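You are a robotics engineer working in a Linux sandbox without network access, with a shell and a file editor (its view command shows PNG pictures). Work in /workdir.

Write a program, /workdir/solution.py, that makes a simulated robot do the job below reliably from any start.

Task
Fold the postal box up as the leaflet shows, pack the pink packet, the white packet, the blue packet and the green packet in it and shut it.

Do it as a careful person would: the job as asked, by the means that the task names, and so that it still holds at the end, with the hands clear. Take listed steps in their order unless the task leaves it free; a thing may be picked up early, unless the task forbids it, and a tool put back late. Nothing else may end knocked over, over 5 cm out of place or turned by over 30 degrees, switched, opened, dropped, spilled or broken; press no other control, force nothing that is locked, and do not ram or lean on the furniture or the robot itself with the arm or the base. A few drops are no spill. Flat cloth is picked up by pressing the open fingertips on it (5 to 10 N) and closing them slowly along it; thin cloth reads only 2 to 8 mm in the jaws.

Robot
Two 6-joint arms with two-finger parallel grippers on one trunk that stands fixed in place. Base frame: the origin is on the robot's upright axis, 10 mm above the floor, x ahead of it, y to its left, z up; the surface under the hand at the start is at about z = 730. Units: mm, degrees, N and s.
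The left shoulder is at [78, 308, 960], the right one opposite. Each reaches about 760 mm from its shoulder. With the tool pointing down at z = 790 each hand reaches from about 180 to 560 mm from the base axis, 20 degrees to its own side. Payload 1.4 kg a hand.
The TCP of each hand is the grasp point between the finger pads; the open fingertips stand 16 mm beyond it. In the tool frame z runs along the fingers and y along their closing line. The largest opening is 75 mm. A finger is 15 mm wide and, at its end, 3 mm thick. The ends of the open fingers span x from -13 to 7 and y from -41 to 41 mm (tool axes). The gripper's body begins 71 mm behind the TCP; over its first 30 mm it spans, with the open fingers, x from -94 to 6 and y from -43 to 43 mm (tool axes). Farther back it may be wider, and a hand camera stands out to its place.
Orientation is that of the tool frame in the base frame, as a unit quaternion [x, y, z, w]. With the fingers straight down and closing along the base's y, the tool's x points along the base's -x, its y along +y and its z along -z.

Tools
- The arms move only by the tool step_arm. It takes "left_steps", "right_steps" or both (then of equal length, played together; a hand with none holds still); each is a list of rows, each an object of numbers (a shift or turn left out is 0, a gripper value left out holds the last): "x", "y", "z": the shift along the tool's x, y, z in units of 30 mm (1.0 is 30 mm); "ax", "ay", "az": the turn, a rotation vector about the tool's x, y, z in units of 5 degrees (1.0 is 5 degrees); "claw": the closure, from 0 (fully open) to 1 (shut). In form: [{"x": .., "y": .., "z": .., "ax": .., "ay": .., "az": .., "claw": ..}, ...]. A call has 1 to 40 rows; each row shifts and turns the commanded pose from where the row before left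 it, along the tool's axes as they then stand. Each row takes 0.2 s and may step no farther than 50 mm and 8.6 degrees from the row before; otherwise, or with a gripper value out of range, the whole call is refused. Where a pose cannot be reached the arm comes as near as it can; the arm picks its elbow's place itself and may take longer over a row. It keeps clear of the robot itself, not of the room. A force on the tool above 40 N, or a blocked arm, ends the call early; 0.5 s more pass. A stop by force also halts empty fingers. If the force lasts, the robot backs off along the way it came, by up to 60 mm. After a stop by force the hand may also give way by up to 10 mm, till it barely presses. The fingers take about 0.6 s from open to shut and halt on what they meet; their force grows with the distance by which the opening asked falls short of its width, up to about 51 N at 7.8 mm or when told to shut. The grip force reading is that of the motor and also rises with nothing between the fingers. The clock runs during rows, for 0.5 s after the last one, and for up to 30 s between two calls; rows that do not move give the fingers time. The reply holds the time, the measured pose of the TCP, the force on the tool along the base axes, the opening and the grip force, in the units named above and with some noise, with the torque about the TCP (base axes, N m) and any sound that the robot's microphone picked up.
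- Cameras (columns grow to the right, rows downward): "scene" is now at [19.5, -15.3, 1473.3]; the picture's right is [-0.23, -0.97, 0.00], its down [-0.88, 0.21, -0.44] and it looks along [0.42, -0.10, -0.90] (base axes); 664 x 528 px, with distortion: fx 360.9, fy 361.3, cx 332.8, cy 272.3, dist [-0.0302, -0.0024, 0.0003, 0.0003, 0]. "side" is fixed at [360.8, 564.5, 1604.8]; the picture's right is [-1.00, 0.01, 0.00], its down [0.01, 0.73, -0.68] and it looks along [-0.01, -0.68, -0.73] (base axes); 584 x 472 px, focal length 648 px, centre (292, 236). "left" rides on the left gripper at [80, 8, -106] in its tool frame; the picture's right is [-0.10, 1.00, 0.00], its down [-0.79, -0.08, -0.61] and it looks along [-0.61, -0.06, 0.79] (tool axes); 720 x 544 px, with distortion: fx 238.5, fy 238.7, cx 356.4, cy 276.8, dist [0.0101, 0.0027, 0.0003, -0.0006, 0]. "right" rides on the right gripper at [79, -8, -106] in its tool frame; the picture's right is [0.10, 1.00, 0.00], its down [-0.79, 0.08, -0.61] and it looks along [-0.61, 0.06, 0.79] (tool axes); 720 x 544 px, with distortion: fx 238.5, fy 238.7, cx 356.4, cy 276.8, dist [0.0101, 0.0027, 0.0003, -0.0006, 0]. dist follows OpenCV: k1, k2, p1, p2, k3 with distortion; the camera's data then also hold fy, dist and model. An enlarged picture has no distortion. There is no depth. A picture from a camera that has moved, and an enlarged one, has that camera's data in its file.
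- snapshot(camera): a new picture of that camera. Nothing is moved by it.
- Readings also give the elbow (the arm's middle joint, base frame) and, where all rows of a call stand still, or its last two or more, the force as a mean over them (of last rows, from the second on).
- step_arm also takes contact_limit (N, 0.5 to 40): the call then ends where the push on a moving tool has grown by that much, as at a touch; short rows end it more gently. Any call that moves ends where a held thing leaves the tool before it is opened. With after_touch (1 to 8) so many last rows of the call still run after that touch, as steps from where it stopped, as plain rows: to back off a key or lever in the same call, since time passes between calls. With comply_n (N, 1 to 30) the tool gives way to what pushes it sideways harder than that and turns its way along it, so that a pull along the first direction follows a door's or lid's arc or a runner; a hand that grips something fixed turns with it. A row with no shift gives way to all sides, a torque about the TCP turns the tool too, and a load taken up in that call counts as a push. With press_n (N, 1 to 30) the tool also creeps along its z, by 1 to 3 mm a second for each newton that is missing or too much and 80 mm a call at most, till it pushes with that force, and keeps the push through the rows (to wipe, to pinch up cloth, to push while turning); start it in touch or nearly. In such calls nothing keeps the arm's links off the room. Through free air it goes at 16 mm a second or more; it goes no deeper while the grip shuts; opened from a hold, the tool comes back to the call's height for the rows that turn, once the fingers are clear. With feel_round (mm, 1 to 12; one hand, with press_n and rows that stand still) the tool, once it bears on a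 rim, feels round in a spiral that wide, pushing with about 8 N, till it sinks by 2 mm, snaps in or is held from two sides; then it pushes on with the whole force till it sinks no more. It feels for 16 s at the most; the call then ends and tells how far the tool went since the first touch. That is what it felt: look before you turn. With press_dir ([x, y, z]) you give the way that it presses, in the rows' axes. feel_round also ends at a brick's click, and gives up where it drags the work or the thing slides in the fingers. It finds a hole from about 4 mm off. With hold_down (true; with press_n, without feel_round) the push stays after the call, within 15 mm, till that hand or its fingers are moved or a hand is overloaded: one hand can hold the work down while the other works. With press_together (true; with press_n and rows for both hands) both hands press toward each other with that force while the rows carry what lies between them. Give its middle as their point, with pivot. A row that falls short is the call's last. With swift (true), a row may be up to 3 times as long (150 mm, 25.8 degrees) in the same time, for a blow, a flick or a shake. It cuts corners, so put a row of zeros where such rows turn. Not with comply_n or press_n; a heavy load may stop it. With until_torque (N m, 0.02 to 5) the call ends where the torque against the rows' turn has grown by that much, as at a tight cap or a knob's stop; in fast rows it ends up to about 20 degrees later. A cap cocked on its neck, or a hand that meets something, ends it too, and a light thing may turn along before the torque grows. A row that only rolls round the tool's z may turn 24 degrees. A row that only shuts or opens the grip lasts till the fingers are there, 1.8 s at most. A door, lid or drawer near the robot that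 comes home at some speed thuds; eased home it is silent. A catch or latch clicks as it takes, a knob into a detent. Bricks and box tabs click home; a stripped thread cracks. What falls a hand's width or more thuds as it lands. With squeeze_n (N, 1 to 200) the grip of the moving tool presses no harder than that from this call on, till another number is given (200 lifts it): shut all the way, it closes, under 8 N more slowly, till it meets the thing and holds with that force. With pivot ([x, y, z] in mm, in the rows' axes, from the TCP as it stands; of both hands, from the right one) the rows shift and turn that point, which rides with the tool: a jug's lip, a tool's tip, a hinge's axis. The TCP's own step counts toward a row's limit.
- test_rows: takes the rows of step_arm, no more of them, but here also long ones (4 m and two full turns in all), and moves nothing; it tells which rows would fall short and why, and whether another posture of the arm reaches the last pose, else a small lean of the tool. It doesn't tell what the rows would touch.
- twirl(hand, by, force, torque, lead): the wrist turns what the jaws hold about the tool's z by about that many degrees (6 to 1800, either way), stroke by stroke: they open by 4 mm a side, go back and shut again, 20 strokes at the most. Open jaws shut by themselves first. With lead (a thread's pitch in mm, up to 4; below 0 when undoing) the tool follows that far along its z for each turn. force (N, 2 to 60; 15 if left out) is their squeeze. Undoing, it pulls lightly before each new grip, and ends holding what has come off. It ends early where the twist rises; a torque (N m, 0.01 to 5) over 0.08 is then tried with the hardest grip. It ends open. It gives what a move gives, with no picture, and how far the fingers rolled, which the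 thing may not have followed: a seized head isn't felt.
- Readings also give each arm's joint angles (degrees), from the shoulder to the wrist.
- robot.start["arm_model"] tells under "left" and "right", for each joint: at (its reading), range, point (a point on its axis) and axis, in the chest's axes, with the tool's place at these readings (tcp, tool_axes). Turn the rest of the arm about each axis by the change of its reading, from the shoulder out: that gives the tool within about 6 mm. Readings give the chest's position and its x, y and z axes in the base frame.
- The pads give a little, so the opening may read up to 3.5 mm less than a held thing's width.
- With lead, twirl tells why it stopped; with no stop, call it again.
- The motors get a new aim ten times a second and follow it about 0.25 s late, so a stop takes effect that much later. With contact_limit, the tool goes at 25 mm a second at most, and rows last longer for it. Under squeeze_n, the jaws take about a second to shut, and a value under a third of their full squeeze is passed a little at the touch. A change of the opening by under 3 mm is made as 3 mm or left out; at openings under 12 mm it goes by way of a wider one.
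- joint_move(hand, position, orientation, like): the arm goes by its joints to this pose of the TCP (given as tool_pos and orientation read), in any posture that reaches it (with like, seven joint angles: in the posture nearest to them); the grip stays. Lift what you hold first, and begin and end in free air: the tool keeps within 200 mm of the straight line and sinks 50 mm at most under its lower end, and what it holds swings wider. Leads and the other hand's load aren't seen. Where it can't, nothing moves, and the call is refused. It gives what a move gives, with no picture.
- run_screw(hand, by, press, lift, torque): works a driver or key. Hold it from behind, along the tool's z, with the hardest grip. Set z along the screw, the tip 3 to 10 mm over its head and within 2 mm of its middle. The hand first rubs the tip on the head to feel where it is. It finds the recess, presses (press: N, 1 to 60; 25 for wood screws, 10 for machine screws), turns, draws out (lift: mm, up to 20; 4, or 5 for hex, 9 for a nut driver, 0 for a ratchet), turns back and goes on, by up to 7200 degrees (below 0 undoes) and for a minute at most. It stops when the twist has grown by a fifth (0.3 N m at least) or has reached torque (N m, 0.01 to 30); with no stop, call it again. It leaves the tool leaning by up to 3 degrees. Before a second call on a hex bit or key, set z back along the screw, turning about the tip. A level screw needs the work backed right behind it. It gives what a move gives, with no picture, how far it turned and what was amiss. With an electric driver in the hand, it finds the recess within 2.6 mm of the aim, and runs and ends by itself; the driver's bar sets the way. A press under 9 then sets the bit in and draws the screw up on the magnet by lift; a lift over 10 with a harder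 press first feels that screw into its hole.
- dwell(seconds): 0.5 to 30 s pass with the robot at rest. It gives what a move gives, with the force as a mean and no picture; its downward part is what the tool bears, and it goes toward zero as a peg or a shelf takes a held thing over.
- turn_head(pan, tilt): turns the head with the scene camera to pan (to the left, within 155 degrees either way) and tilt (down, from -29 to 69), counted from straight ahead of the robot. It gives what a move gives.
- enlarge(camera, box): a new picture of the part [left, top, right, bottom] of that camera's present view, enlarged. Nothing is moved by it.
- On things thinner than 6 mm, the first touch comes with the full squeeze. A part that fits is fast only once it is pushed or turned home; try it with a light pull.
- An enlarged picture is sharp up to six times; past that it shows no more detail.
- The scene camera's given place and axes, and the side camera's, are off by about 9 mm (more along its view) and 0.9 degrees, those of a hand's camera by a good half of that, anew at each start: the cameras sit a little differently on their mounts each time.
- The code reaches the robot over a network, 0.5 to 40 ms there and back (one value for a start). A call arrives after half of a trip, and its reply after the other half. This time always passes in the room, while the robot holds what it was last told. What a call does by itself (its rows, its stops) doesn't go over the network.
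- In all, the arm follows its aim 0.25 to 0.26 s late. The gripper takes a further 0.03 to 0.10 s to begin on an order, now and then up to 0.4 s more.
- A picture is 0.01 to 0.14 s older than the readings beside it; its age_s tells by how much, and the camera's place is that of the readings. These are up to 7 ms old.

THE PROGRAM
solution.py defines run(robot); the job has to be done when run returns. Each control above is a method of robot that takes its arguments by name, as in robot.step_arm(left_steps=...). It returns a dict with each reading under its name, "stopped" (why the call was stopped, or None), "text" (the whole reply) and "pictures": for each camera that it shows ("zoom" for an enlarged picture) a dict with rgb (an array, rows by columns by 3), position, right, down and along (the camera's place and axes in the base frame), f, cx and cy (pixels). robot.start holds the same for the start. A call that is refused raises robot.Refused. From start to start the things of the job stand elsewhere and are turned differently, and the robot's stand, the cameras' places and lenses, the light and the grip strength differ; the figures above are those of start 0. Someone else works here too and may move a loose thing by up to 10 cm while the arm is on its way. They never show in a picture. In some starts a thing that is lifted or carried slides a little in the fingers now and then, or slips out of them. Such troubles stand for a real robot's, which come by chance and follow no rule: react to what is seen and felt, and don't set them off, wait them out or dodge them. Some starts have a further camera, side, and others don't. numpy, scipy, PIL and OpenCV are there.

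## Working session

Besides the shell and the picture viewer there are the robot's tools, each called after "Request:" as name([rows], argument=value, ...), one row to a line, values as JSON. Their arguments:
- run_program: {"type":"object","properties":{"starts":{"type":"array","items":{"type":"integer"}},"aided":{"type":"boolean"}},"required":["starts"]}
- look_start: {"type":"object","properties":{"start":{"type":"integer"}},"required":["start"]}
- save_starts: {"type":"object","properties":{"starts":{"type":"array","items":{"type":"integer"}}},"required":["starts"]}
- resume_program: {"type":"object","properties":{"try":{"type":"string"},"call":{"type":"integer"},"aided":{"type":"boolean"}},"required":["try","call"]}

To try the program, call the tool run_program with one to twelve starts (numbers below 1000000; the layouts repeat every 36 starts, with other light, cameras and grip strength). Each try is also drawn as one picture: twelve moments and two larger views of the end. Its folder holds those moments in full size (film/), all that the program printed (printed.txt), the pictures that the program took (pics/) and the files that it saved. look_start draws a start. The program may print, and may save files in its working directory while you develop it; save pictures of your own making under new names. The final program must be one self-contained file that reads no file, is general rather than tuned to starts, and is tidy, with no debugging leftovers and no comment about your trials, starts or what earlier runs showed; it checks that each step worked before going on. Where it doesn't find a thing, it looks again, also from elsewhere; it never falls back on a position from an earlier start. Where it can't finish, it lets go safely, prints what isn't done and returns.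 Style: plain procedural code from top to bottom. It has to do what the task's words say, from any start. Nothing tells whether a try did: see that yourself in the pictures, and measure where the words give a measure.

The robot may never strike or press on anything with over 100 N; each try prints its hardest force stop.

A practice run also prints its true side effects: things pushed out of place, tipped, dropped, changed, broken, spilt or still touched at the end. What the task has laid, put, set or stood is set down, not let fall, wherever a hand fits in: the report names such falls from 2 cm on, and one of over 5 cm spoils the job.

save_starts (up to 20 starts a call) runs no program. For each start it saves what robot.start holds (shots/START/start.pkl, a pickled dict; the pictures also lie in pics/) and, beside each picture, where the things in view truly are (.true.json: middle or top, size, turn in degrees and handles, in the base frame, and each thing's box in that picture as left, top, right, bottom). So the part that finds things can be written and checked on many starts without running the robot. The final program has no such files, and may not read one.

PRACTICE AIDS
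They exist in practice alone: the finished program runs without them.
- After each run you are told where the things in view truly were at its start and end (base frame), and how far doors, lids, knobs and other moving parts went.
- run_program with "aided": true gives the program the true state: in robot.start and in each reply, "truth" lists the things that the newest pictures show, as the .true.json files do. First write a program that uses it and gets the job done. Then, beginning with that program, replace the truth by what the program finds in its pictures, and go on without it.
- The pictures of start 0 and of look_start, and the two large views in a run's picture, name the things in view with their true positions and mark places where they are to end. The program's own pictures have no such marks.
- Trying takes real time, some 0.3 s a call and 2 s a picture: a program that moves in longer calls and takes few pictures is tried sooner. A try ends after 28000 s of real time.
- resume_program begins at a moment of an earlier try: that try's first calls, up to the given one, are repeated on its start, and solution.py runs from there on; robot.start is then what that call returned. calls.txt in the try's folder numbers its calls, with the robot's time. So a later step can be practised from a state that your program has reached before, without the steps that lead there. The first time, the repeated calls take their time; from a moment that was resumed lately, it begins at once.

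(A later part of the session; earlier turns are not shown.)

```bash
cd /workdir && wc -l src/*.py && cat src/d_move.py && cat dev/harness.py
```

```text
   183 src/a_geometry.py
   103 src/b_box.py
   196 src/c_camera.py
   118 src/d_move.py
   257 src/e_room.py
   219 src/f_start.py
   495 src/h_fold.py
   114 src/i_pack.py
   157 src/j_arrange.py
   186 src/k_job.py
  2028 total
# ---------------------------------------------------------------- moving

def read_tcp(reply, hand):
    m = shift(reply[hand + "_tool_pos"])
    m[:3, :3] = Rotation.from_quat(reply[hand + "_orientation"]).as_matrix()
    return m


def take_readings(reply):
    """Note joint angles (sharpened by the finer position reading) and openings."""
    S["reply"] = reply
    S["clicks"] = S.get("clicks", 0) + reply["text"].count("click")
    for hand in SIDE:
        q = np.delete(reply[hand + "_joint angles"], 2)
        places = (foot(hand) @ arm_frames(hand, q + np.vstack([np.zeros(6), 0.01 * np.eye(6)]))[-1])[:, :3, 3]
        slope = (places[1:] - places[0]).T / 0.01
        miss = reply[hand + "_tool_pos"] - places[0]
        S["q"][hand] = q + slope.T @ np.linalg.solve(slope @ slope.T + 2 * np.eye(3), miss)
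        S["width"][hand] = reply[hand + "_width"]


def step_row(a, b):
    x = unmotion(inv(a) @ b) / [30, 30, 30, 5, 5, 5]
    return dict(zip(("x", "y", "z", "ax", "ay", "az"), map(float, x)))


def send(hand, rows, **options):
    """One call for one hand. Gives why it ended early, if it did."""
    reply = S["robot"].step_arm(**{hand + "_steps": rows}, **options)
    take_readings(reply)
    stopped = reply["stopped"] or "out of reach" * ("out of reach" in reply["text"])
    if stopped:
        log("STOPPED", stopped)
        S["aim"] = {arm: read_tcp(reply, arm) for arm in SIDE}
        S["unsure"] = set(SIDE)
    return stopped


def play(hand, path, jaws=None, carrying=False, **options):
    """Send a hand along a list of joint aims, one row each. False if it was stopped on the way."""
    poses = [S["aim"][hand]]
    for tcp in foot(hand) @ arm_frames(hand, path)[-1]:
        poses += between(poses[-1], tcp, 45, 8)
    grips = [{}] * len(poses)
    if jaws is not None:
        widths = np.interp(np.linspace(0, 1, len(poses)), np.linspace(0, 1, np.size(jaws)), np.ravel(jaws))
        grips = [{"claw": float(np.clip(1 - width / 75, 0, 1))} for width in widths]
    todo = list(zip(poses, grips))[1:]
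    resumed = 0
    while todo:
        todo[:1] = [(pose, todo[0][1]) for pose in between(S["aim"][hand], todo[0][0], 46, 8.2)]
        part = todo[:40]
        starts = [S["aim"][hand]] + [pose for pose, _ in part]
        rows = [{**step_row(start, pose), **grip} for start, (pose, grip) in zip(starts, part)]
        stopped = send(hand, rows, **options)
        if not stopped:
            S["aim"][hand], todo = part[-1][0], todo[40:]
            continue
        # Card that stops touching both fingers also ends a call; that is no reason to give up.
        left_at = re.search(r"row (\d+).*left the tool", stopped)
        resumed += 1
        if carrying or not left_at or resumed > 4:
            return False
        todo = todo[min(int(left_at.group(1)), len(part)) - 1:]
    return True


def aimed_joints(hand):
    return arm_joints(hand, inv(foot(hand)) @ S["aim"][hand])


def aimed_tip(hand):
    return tip_pose(hand, aimed_joints(hand))


# The joints are springs with friction: N m per degree, and degrees that each trails its aim.
STIFFNESS = np.array([1.4, 1.4, 1.4, 0.175, 0.175, 0.175])
TRAIL = np.array([0.25, 0.8, 0.7, 0.45, 0.5, 0.45])
MOST_LEAD = np.array([4, 4, 4, 12, 12, 4])


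def force_lead(hand, q, force, spot=(0, 0, 0)):
    """How far the aims must lead joint angles q for the hand to push with force at that spot of it."""
    tips = tip_pose(hand, q[:, None] + np.vstack([np.zeros(6), 0.01 * np.eye(6)]))
    places = tips[..., :3, 3] + (tips[..., :3, :3] * np.reshape(spot, (-1, 1, 1, 3))).sum(-1)
    levers = (places[:, 1:] - places[:, :1]) / np.radians(0.01) / 1000
    return (levers * np.reshape(force, (-1, 1, 3))).sum(-1) / STIFFNESS


def follow(hand, path, force=(0, 0, 0), spot=(0, 0, 0), lead=0.0, **options):
    """Take the joints along path, making up for friction, with the fingertips pushing with force."""
    path = np.asarray(path)
    change = np.diff(np.vstack([S["want"][hand], path]), axis=0)
    change[0] = path[0] - S["q"][hand]
    aims = path + TRAIL * np.tanh(change / 0.08) + force_lead(hand, path, force, spot) + lead
    if len(aims) == 1:
        aims = np.nan_to_num(np.linspace(aimed_joints(hand) - aims[0], 0, 4)[1:]) + aims
    S["want"][hand] = path[-1]
    done = play(hand, np.clip(aims, JOINT_LOW + 0.5, JOINT_HIGH - 0.5), **options)
    if not done:
        S["want"][hand] = S["q"][hand]
    return done


def slide(hand, tips, step=10.0, force=(0, 0, 0), **options):
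    """Take the fingertips in straight lines through the given poses, step mm a row."""
    poses = [tip_pose(hand, S["want"][hand])]
    for tip in np.reshape(tips, (-1, 4, 4)):
        poses += between(poses[-1], tip, step, min(6.0, step))
    path = tip_joints(hand, poses[1:])
    path = path[np.isfinite(path).all(1)]
    return len(path) > 0 and follow(hand, path, force, **options)


def set_jaws(hand, width, squeeze_n=200):
    for _ in range(3):
        if not send(hand, [{"claw": float(np.clip(1 - width / 75, 0, 1))}, {}], squeeze_n=squeeze_n):
            break
# dev harness: loads src/*.py into one namespace, logs calls, checkpoints state
import glob,pickle,os,sys,time,copy
import numpy as np
np.set_printoptions(precision=1,suppress=True,linewidth=200)
for _f in sorted(glob.glob('/workdir/src/[a-z]_*.py')): exec(compile(open(_f).read(),_f,'exec'))
_out=[None]
def log(*a):
    a=[round(float(x),1) if isinstance(x,(float,np.floating)) else x for x in a]
    if _out[0]: print(f"[{S['robot'].n}]",*a,file=_out[0],flush=True)
    else: print(*a)
class Log:
    def __init__(s,robot,n=0):
        s.r=robot;s.start=robot.start;s.Refused=robot.Refused;s.n=n;s.truth=robot.start.get('truth');s.folds={};s.box=None
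        s.f=open('log.pkl','wb');pickle.dump((n,'start',{},robot.start),s.f)
    def __getattr__(s,n):
        def f(**k):
            s.n+=1
            r=getattr(s.r,n)(**k);pickle.dump((s.n,n,k,r),s.f);s.f.flush();s.truth=r.get('truth')
            s.folds.update(truefolds(s.truth or []));s.box=truebox(s.truth or []) or s.box
            for l in r['text'].split('\n'):
                if 'sound' in l or 'click' in l or 'heard' in l or 'short' in l: log('TEXT',l)
            return r
        return f
def readlog(p):
    out=[]
    with open(rundir(p)+'/log.pkl','rb') as f:
        while True:
            try: out.append(pickle.load(f))
            except EOFError: return out
def rundir(p):
    r,s=p if isinstance(p,tuple) else (p,'*')
    return glob.glob(f'/workdir/runs/{int(r):03d}_start{s}')[0]
def checkpoint(name):
    pickle.dump((S['robot'].n,{k:v for k,v in S.items() if k!='robot'}),open(f'ck_{name}.pkl','wb'));log('CHECKPOINT',name)
def load(run,name):
    n,st=pickle.load(open(f'{rundir(run)}/ck_{name}.pkl','rb'));S.update(st);S['trace']=0;S.setdefault('unsure',set());S.setdefault('pictures',pickle.load(open('/workdir/shots/25/start.pkl','rb'))['pictures']);return n
def begin(robot,run=None,name=None):
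    _out[0]=open('o.txt','w')
    n=load(run,name) if run else 0
    S['robot']=Log(robot,n)
    return S['robot']
NAMES={'front wall':'front','wall top':'top','inner wall':'inner','back wall':'back','lid flap':'flap','left lid wing':'left wing','right lid wing':'right wing'}
def truefolds(things):
    return {NAMES.get(t['name'][11:],t['name'][11:]):t['now'] for t in things if 'now' in t and t['name'].startswith('postal box')}
def truebox(things):
    t=[t for t in things if t['name']=='postal box']
    return (t[0]['centre'],t[0]['yaw']-90,t[0]['tilt']) if t else None
def zoom(at,half=110):
    pic=S['scene_picture'];x,y=to_pixels(pic,carry(inv(S['scene']),at)).astype(int).tolist()
    return S['robot'].enlarge(camera='scene',box=[x-half,y-int(half*.79),x+half,y+int(half*.79)])
def tell(msg='',cam=None):
    r=S['robot'].snapshot(camera=cam) if cam else zoom(carry(S['box'],[-30,0,40]),130)
    log(msg,truebox(r['truth']),sf(truefolds(r['truth'])))
    return r
DOWN=turn(1,180)
def ori(heading,lean,side=0,roll=0):
    # box frame; fingers lean toward heading by lean; roll 0: camera side faces heading
    return turn(2,heading)@turn(1,-lean)@turn(0,side)@turn(0,180)@turn(2,roll)
def at(p,R): return S['box']@shift(np.array(p,float))@R
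def here(h): return (inv(S['box'])@tip_pose(h))[:3,3]
def jm(h,q):
    if np.shape(q)==(4,4): q=tip_joints(h,q)
    assert joint_room(q)>-8,q
    a=S['want'][h];n=int(np.abs(q-a).max()/6)+1
    follow(h,np.linspace(a,q,n+1)[1:])
def st(h,m=''): log(m,h,'tip',here(h),'want',(inv(S['box'])@tip_pose(h,S['want'][h]))[:3,3],'dq',S['q'][h]-S['want'][h],'F',S['box'][:3,:3].T@S['reply'][h+'_ft_force'],S['width'][h],S['reply'][h+'_finger_force'])
PARK=np.array([-45,10,80,80,90,0.])
def bf(*f): return S['box'][:3,:3]@f
def sync(r):
    c,yaw,_=truebox(r['truth']);S['box']=flat_pose(c[0],c[1],yaw)
def truth_state(things):
    S.setdefault('folds',{n:0. for n in CREASES});S.setdefault('packets',{});S.setdefault('obstacles',[])
    S['folds'].update(truefolds(things))
    if truebox(things): c,yaw,_=truebox(things);S['box']=flat_pose(c[0],c[1],yaw)
    for t in things:
        if t['name']=='packet':
            n=min(PACKETS,key=lambda n:norm(np.sort(PACKETS[n])-np.sort(t['size'])));S['packets'][n]=flat_pose(*t['centre'][:2],t['yaw'])
def true_leaflet(t):
    F=flat_pose(*t['centre'][:2],t['yaw'])
    if F[:2,1]@F[:2,3]<0: F=F@turn(2,180)
    return [(F@shift(0,-96,0)@turn(0,60)@shift(0,152,-60),(210,152,60))]
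def see(msg=''):
    r=tell(msg);truth_state(r['truth'])
def sidez(half=120,at=(0,0,40)):
    x,y=to_pixels(S['side_picture'],carry(inv(S['side'])@S['box'],at)).astype(int).tolist()
    return S['robot'].enlarge(camera='side',box=[max(x-half,0),max(0,y-int(half*.8)),min(x+half,583),min(471,y+int(half*.8))])
def felt(h):
    q=S['q'][h];J=np.array([force_lead(h,q[None],f)[0] for f in np.eye(3)]).T
    w=1/np.array([.3,.8,.7,.5,.5,.5])
    return S['box'][:3,:3].T@np.linalg.lstsq(J*w[:,None],(aimed_joints(h)-q)*w,rcond=None)[0]
def trace(move,i):
    if S.get('trace'):
        h=move['hand'];t=S['robot'].truth or [];f=truefolds(t);b=truebox(t)
        R=lambda v:' '.join(f'{x:.0f}' for x in v)
        log(i,' '.join(f"{short(k)} {v[i]:.0f}/{f.get(k,np.nan):.0f}" for k,v in move['folds'].items()),' '.join(f'{short(k)} {f.get(k,np.nan):.0f}' for k in S.get('watch',())),'| err',R(here(h)-move['tips'][i][:3,3]),'| F',R(felt(h)),'w',R([S['width'][h],S['reply'][h+'_finger_force']]),'| box',R(flat_numbers(inv(S['box'])@S['T']@flat_pose(*b[0][:2],b[1]))) if b else '',b and b[2])
def short(k): return ''.join(w[0] for w in k.split()).upper() if ' ' in k else k
def sf(f): return ' '.join(f'{short(k)} {f[k]:.0f}' for k in CREASES if abs(f.get(k,0))>.6)
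def seeall(msg=''):
    for p,h in (((100,0,30),70),((-100,0,30),70),((-115,0,10),25),((-250,0,30),70)):
        try: truth_state(sidez(h,p)['truth'])
        except Exception as e: pass
    log(msg,flat_numbers(S['box']),sf(S['folds']))
def spantrace(move,roll,width):
    if S.get('trace'):
        h=move['hand'];t=S['robot'].truth or [];f=truefolds(t);b=truebox(t)
        R=lambda v:' '.join(f'{x:.0f}' for x in v)
        T=inv(S['box']@move['bearing'])@tip_pose(h)@inv(move['lie'])@shift(0,-S['width'][h]/2,0)
        log(' '.join(f"{short(k)} {f.get(k,np.nan):.0f}" for k in list(move['folds'])+list(S.get('watch',()))),'| roll',R([roll,unmotion(T)[3]]),'at',R(T[:3,3]),'| F',R(move['bearing'][:3,:3].T@felt(h)),'w',R([width,S['width'][h],S['reply'][h+'_finger_force']]),'| box',R(flat_numbers(inv(S['box'])@S['T']@flat_pose(*b[0][:2],b[1]))) if b else '')
def why(moves,holds=None):
    from collections import Counter
    for h in SIDE:
        ms=within_reach(h,moves,240);ok=with_room(ms);c=Counter()
        for m in ms[:60]:
            balls=robot_balls(h,m['path'],m['widths']);near=balls[...,4:,:];out=[]
            g={k:block_gaps(near,*b) for k,b in work_blocks(S['box']@m.get('boxes',EYE),m.get('folds')).items()};g['table']=near[...,2]-near[...,3]
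            for k,x in g.items():
                out.append((1.5*x[:,:BODY-4].min()-3,k+' body'))
                if k not in m['touch']: out.append((3*x[:,BODY-4:].min()-3,k+' finger'))
            for k,b in zip(('plate','mast','leaflet'),trunk_blocks()+S['obstacles']): out.append((block_gaps(near,*b).min()-8,k))
            if min(out)[0]<12: c[min(out)[1]]+=1
        log('why',h,'reach',len(ms),'top',ms and round(ms[0]['score']),'room',len(ok),'best',ok and round(max(m['score']+m['spare'] for m in ok)),dict(c),'holds',holds and len(with_room(within_reach(OTHER[h],holds,300))))
def dry(s,name='end'): S.update(pickle.load(open(f'/tmp/dry/{s}/ck_{name}.pkl','rb'))[1])
def seeback():
    # back fold from the lid's true middle
    for p in ((-230,0,50),(-130,0,130)):
        t=sidez(40,p)['truth'];truth_state(t)
        for x in t:
            if x['name']=='postal box lid':
                c=carry(inv(S['box']),np.array(x['centre'])-(0,0,S['table_z']));a=np.arange(-5,110,.5)
                P=(crease_frame('lid',{'back':a})@(0,86.5,0,1))[:,:3];S['folds']['back']=a[norm(P-c,axis=1).argmin()];log('back',S['folds']['back'],'lid',S['folds']['lid']);return
def history(run,*names):
    last=None
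    for n,c,k,r in readlog(run):
        f=truefolds(r.get('truth') or []);v=tuple(round(f[x]) if x in f else None for x in names)
        if v!=last and any(x is not None for x in v): print(n,c[:4],''.join(x[0] for x in k if x.endswith('_steps')),*['-' if x is None else x for x in v],end=' | ');last=v
    print()
def rejoin(robot,run,name,call):
    # resume at a moment without a checkpoint
    robot=begin(robot,run,name);robot.n=call
    if robot.start['truth']:
        take_readings(robot.start);S['want']=dict(S['q']);S['aim']={h:read_tcp(robot.start,h) for h in SIDE};S['unsure']=set(SIDE)
    seeall();park(*SIDE);return robot
def towto(*p):
    tow(choose(tow_moves(['front','left side','right side'],between(EYE,inv(S['box'])@flat_pose(*p),40,10))));park(*SIDE);see()

def gather(names):
    box=S['robot'].box
    return dict(S['robot'].folds),box and S.get('T',EYE)@flat_pose(*box[0][:2],box[1])
def true_look(picture,moved,more):
    if S['robot'].start.get('truth') is None: S['tl']=({},None,moved);return
    got,box=gather(moved);S['tl']=(got,box,moved)
    with open('looks.pkl','ab') as f: pickle.dump(dict(n=S['robot'].n,picture=picture,more=more,moved=moved,scene=S['scene'],box=S['box'],folds=dict(S['folds']),packets=dict(S['packets']),true=got,truebox=box),f)
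    if S.get('cheat',0): S['folds'].update({k:v for k,v in got.items() if k in moved or abs(v-S['folds'][k])>3})
def after_look(agreement,share):
    got,box,moved=S.pop('tl')
    pickle.dump((S['robot'].n,{k:v for k,v in S.items() if k!='robot'}),open(f'ck_{S["robot"].n}.pkl','wb'))
    log('look',flat_numbers(S['box']).round(),'err',box is not None and flat_numbers(inv(box)@S['box']),f'{agreement:.2f} {share:.2f}',' '.join(f"{short(k)} {S['folds'][k]:.0f}/{got.get(k,np.nan):.0f}" for k in CREASES if k in moved or abs(got.get(k,np.nan)-S['folds'][k])>4))

def job(robot,run=None,name=None,first=0,last=99):
    # steps: 0 sides, 1-4 ears, 5 front, 6 parts, 7 back, 8-11 pack, 12 lid
    robot=begin(robot,run,name);t=time.time()
    try:
        if not run: survey(robot);checkpoint('cal')
        for i,(w,f) in enumerate(list_steps()):
            if first<=i<=last: f();checkpoint(f's{i}');log('DONE',i,w,round(time.time()-t))
    except (GiveUp,robot.Refused) as e: log('GIVEUP',e);checkpoint('end')
```

```bash
cd /workdir && cat src/e_room.py
```

```text
# ---------------------------------------------------------------- room to move

# The robot as balls: (link, x, y, z, radius) for the arm, (x, y, z, radius) from the fingertips for the hand.
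ARM_BALLS = [(1, 0, 0, 20, 50), (1, 0, 0, 105, 45), (1, 0, 0, 185, 45), (1, 0, 0, 264, 58), (2, 50, 0, 55, 52),
             (2, 115, 0, 60, 40), (2, 180, 0, 60, 38), (2, 245, 0, 60, 46), (3, 37, 0, 25, 40),
             (3, 74, 0, 60, 42), (3, 74, 0, 0, 38)]
PALM_BALLS = np.array([(-44, 0, -150, 31), (-44, 0, -122, 31), (-83, 0, -118, 18),
                       (10, 0, -138, 14), (45, 0, -138, 16), (87, 0, -136, 26)]
                      + [(x, y, -95, 19) for x in (-80, -44, -7) for y in (-30, 0, 30)], float)
BODY = len(ARM_BALLS) + len(PALM_BALLS)


def list_finger_balls():
    balls = []
    for depth in (1, 7, 14, 22, 31, 41, 52, 64, 76):
        radius = np.interp(depth, (0, 28, 70), (1, 3, 12))
        back = np.interp(depth, (0, 48, 60, 68), (-5, -48, -65, -92)) + radius
        for x in np.linspace(7 - radius, back, int((7 - radius - back) / (7 + radius)) + 2):
            balls += [(x, radius, -depth, radius), (x, -radius, -depth, radius)]
    return np.array(balls)


FINGER_BALLS = list_finger_balls()
OUTER_BALLS = np.r_[3:BODY, BODY + np.flatnonzero(np.isin(FINGER_BALLS[:, 2], (-1, -41, -76)))]
PARKED = np.array([-45, 0, 85, 82, 90, 0.0])


def placed(pose, balls):
    centres = balls[..., :3] @ np.swapaxes(pose[..., :3, :3], -1, -2) + pose[..., None, :3, 3]
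    return np.concatenate([centres, np.broadcast_to(balls[..., 3:], centres.shape[:-1] + (1,))], -1)


def finger_balls(width):
    return FINGER_BALLS + np.sign(FINGER_BALLS) * [0, 0.5, 0, 0] * np.asarray(width, float)[..., None, None]


def robot_balls(hand, q, width):
    """All balls of one arm, in the table frame: the first BODY of them are not fingers."""
    frames = true_frames(hand, q)
    tip = frames[-1] @ TIP
    return np.concatenate([placed(frames[ball[0]], np.array([ball[1:]], float)) for ball in ARM_BALLS]
                          + [placed(tip, PALM_BALLS), placed(tip, finger_balls(width))], -2)


def block_gaps(balls, pose, half):
    """Distance of each ball from a block with that middle pose and those half sizes."""
    beyond = np.abs((balls[..., :3] - pose[..., None, :3, 3]) @ pose[..., :3, :3]) - half
    outside = np.maximum(beyond, 0)
    return np.sqrt((outside * outside).sum(-1)) + np.minimum(beyond.max(-1), 0) - balls[..., 3]


def ball_gaps(balls, others):
    """Distance of each ball from the nearest of the others."""
    others = others.reshape(-1, 4)
    gaps = cdist(balls.reshape(-1, 4)[:, :3], others[:, :3]) - others[:, 3]
    return gaps.min(1).reshape(balls.shape[:-1]) - balls[..., 3]


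MAP = grid(np.arange(-200, 1000, 10), np.arange(-900, 900, 10), [0]).reshape(120, 180, 3)


def read_map(name, points):
    """How far points lie within the table's edge ("table"), or from what else stands on it ("clear")."""
    cells = np.clip(np.rint((points[..., :2] - MAP[0, 0, :2]) / 10).astype(int), 0, (119, 179))
    return S[name][cells[..., 0], cells[..., 1]]


def trunk_blocks():
    """The robot's shoulder plate and the mast of its head."""
    return [(shift(40, 0, 830 - S["table_z"]), (120, 430, 30)), (shift(-30, 0, 1200 - S["table_z"]), (50, 40, 350))]


def panel_blocks(box, folds):
    blocks = {}
    for name, pose in panel_poses(box, folds).items():
        outline = np.array(PANELS[name][3])
        low, high = outline.min(0), outline.max(0)
        blocks[name] = (pose @ shift(*(low + high) / 2, CARD / 2), np.r_[(high - low) / 2, CARD / 2])
    return blocks


def work_blocks(box=None, folds=None):
    """The box's panels and the packets, as they are or as they would be."""
    blocks = panel_blocks(S["box"] if box is None else box, {**S["folds"], **(folds or {})})
    for name, pose in S["packets"].items():
        blocks[name] = (pose @ shift(0, 0, PACKETS[name][2] / 2), np.array(PACKETS[name]) / 2)
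    return blocks


def spare_room(balls, blocks, touch=()):
    """Millimetres to spare for each pose of an arm. Its fingers may meet what touch names."""
    near = balls[..., 4:, :]
    own = norm(balls[..., 11:, None, :3] - balls[..., None, :3, :3], axis=-1).min(-1) - balls[..., 11:, 3] - 55
    spare = [own.min(-1)] + [block_gaps(near, *block).min(-1) - 8 for block in trunk_blocks() + S["obstacles"]]
    gaps = {name: block_gaps(near, *block) for name, block in blocks.items()}
    gaps["table"] = near[..., 2] - near[..., 3]
    for name, gap in gaps.items():
        spare.append(1.5 * gap[..., :BODY - 4].min(-1) - 3)
        if name not in touch:
            spare.append(3 * gap[..., BODY - 4:].min(-1) - 3)
    return np.min(spare, axis=0)


def joint_line(a, b, step):
    return np.linspace(a, b, int(np.abs((b - a) * [1, 1, 1, 0.7, 0.6, 0.6]).max() / step) + 2)


def find_way(hand, goal, bulk=0.0):
    """Joint waypoints that take an arm to goal through free air, or None. Its load stands out by bulk."""
    blocks, other = work_blocks(), OTHER[hand]
    others = robot_balls(other, np.array([S["q"][other], aimed_joints(other)]), S["width"][other])

    def spare(path):
        balls = robot_balls(hand, path, S["width"][hand])
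        balls[:, BODY:BODY + 8, 3] += bulk
        return np.minimum(spare_room(balls, blocks), ball_gaps(balls, others).min(-1) - 15)

    def free(a, b):
        path = joint_line(a, b, 1.5)
        from_ends = np.abs(path[:, None] - ends).max(-1)
        return (spare(path) > np.minimum((at_ends - 2 + 0.7 * from_ends).min(-1), 18)).all()

    ends = np.array([S["q"][hand], goal])
    at_ends = spare(ends)
    if free(*ends):
        return [goal]
    rng = np.random.default_rng(0)
    trees = [[ends[0]]], [[ends[1]]]
    for k in range(400):
        grown, facing = trees[k % 2], trees[1 - k % 2]
        branch = grown[rng.integers(len(grown))]
        q = branch[-1] + rng.uniform(0.3, 1.5) * rng.normal([0, -10, -6, 8, 0, 0], [8, 6, 8, 12, 8, 12])
        if joint_room(q) > 2 and q[1] > -35 and free(branch[-1], q):
            grown.append(branch + [q])
            for rest in sorted(facing, key=lambda way: norm(way[-1] - q))[:2] + facing[-1:]:
                if free(q, rest[-1]):
                    return (grown[-1] + rest[::-1])[::1 - 2 * (k % 2)][1:]
    return None


def travel(hand, goal, bulk=0.0):
    """Take an arm to joint angles goal through free air."""
    for _ in range(3):
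        way = find_way(hand, goal, bulk)
        if way is None:
            break
        way = [S["q"][hand]] + way
        if follow(hand, np.vstack([joint_line(a, b, 5)[1:] for a, b in zip(way, way[1:])])):
            return
    raise GiveUp(f"the {hand} arm finds no free way")


def park(*hands):
    for hand in sorted(hands, key=lambda hand: find_way(hand, PARKED) is None):
        if np.abs(S["want"][hand] - PARKED).max() > 1:
            travel(hand, PARKED)
        if hand in S["unsure"]:
            # A stop leaves the commanded pose only roughly known; a joint move sets it anew.
            S["aim"][hand] = aim = foot(hand) @ arm_frames(hand, PARKED)[-1]
            take_readings(S["robot"].joint_move(hand=hand, position=aim[:3, 3].tolist(), like=np.insert(PARKED, 2, 0).tolist(),
                                                orientation=Rotation.from_matrix(aim[:3, :3]).as_quat().tolist()))
            S["unsure"].remove(hand)


# A move is a dict: hand, tips (fingertip poses in the box frame, the first in free air), widths,
# forces (box frame), touch, cost, and the folds or box poses that it brings about on the way.

def make_move(hand, tips, widths, touch, cost, forces=(0, 0, 0), **more):
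    return dict(hand=hand, tips=np.array(tips), widths=np.broadcast_to(widths, len(tips)), touch=touch, cost=cost,
                forces=np.broadcast_to(forces, (len(tips), 3)), **more)


def within_reach(hand, moves, most):
    """That hand's moves which its joints allow, the most promising first."""
    own = [move for move in moves if move["hand"] == hand]
    for poses in (slice(2, 3), slice(None)):
        if not own:
            return []
        paths = tip_joints(hand, S["box"] @ np.array([move["tips"][poses] for move in own]))
        rooms = joint_room(paths).min(1)
        good = (rooms > 2) & (np.abs(np.diff(paths, axis=1)) < 100).all((1, 2))
        own = [move for move, ok in zip(own, good) if ok]
    found = [{**move, "path": path, "score": min(2 * room, 30) - move["cost"]}
             for move, path, room in zip(own, paths[good], rooms[good])]
    return sorted(found, key=lambda move: -move["score"])[:most]


def with_room(moves):
    """Those of one hand's like moves that have room, each with its millimetres to spare and the balls it sweeps."""
    if not moves:
        return []
    hand, count = moves[0]["hand"], len(moves[0]["tips"])
    path, widths, forces = (np.concatenate([move[key] for move in moves]) for key in ("path", "widths", "forces"))
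    folds = {name: np.concatenate([np.broadcast_to(move["folds"][name], count) for move in moves])
             for name in moves[0].get("folds") or ()}
    boxes = np.concatenate([move["boxes"] for move in moves]) if "boxes" in moves[0] else EYE
    aims = path + force_lead(hand, path, forces @ S["box"][:3, :3].T)
    balls, aimed = robot_balls(hand, path, widths), robot_balls(hand, aims, widths)[:, OUTER_BALLS]
    spares = np.min([spare_room(balls, work_blocks(S["box"] @ boxes, folds), moves[0]["touch"]),
                     block_gaps(aimed[:, 1:], *trunk_blocks()[0]).min(1) - 8,
                     10 * np.minimum(aims - JOINT_LOW - [0, 0, 15, 0, 5, 0], JOINT_HIGH - [0, 0, 0, 0, 5, 0] - aims).min(1),
                     np.where(forces[:, 2] < -5, read_map("table", balls[:, BODY]) - 20, 30)], 0).reshape(-1, count).min(1)
    swept = np.stack([balls[:, OUTER_BALLS], aimed], 1).reshape(len(moves), count, -1, 4)
    return [{**move, "spare": min(spare, 30), "balls": own} for move, spare, own in zip(moves, spares, swept) if spare > 0]


def choose(moves, holds=None):
    """The best move, with the best of the holds for the other hand under "hold". None if nothing fits."""
    best = {"score": -np.inf}
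    for hand in SIDE:
        own = within_reach(hand, moves, 240)
        helps = with_room(within_reach(OTHER[hand], holds, 300)) if own and holds else []
        if holds and not helps:
            continue
        costs, spares = np.reshape([(30 - hold["score"], hold["spare"]) for hold in helps], (-1, 2)).T
        held = np.array([hold["balls"][-1] for hold in helps])
        ceiling = (spares - costs).max() if holds else 30
        while own and own[0]["score"] + ceiling > best["score"] + 3:
            for move in with_room(own[:20]):
                scores = move["score"] + (np.minimum(move["spare"], spares) - costs if holds else np.r_[move["spare"]])
                hopeful = np.flatnonzero(scores > best["score"])
                if holds and len(hopeful):
                    gaps = ball_gaps(held[hopeful, 4::3], move["balls"][1::3, 4:len(OUTER_BALLS)]).min(1) - 15
                    hopeful = hopeful[(gaps > 0) & (move["score"] + gaps - costs[hopeful] > best["score"])]
                    gaps = ball_gaps(held[hopeful], move["balls"]).min(1) - 15
                    scores[hopeful] = np.minimum(scores[hopeful], move["score"] + gaps - costs[hopeful])
                    hopeful = hopeful[gaps > 0]
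                if len(hopeful):
                    i = hopeful[scores[hopeful].argmax()]
                    best = {**move, "score": scores[i], "hold": helps[i] if holds else None}
            own = own[20:]
    return best if "hand" in best else None


def begin_move(move):
    """Bring the hand, with the right opening, to the move's first pose."""
    hand = move["hand"]
    if abs(S["width"][hand] - move["widths"][0]) > 2:
        set_jaws(hand, move["widths"][0])
    goal = tip_joints(hand, S["box"] @ move["tips"][0])
    travel(hand, goal if joint_room(goal) > -3 else move["path"][0])


def go_through(move, first, last, step=4.0, **options):
    """Play the move's poses first to last, with its forces, step mm a row."""
    tips, forces, widths = [], [], []
    for i in range(first, last + 1):
        part = between(move["tips"][max(i - 1, 0)], move["tips"][i], step, min(step, 6))
        tips += part
        forces += list(np.linspace(move["forces"][max(i - 1, 0)], move["forces"][i], len(part) + 1)[1:])
        widths += list(np.linspace(move["widths"][max(i - 1, 0)], move["widths"][i], len(part) + 1)[1:])
    path = tip_joints(move["hand"], S["box"] @ np.array(tips))
    if not np.isfinite(path).all():
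        return False
    options.setdefault("jaws", widths)
    return follow(move["hand"], path, np.array(forces) @ S["box"][:3, :3].T,
                  np.outer(widths, (0, move.get("finger", 0) / 2, 0)), **options)
```

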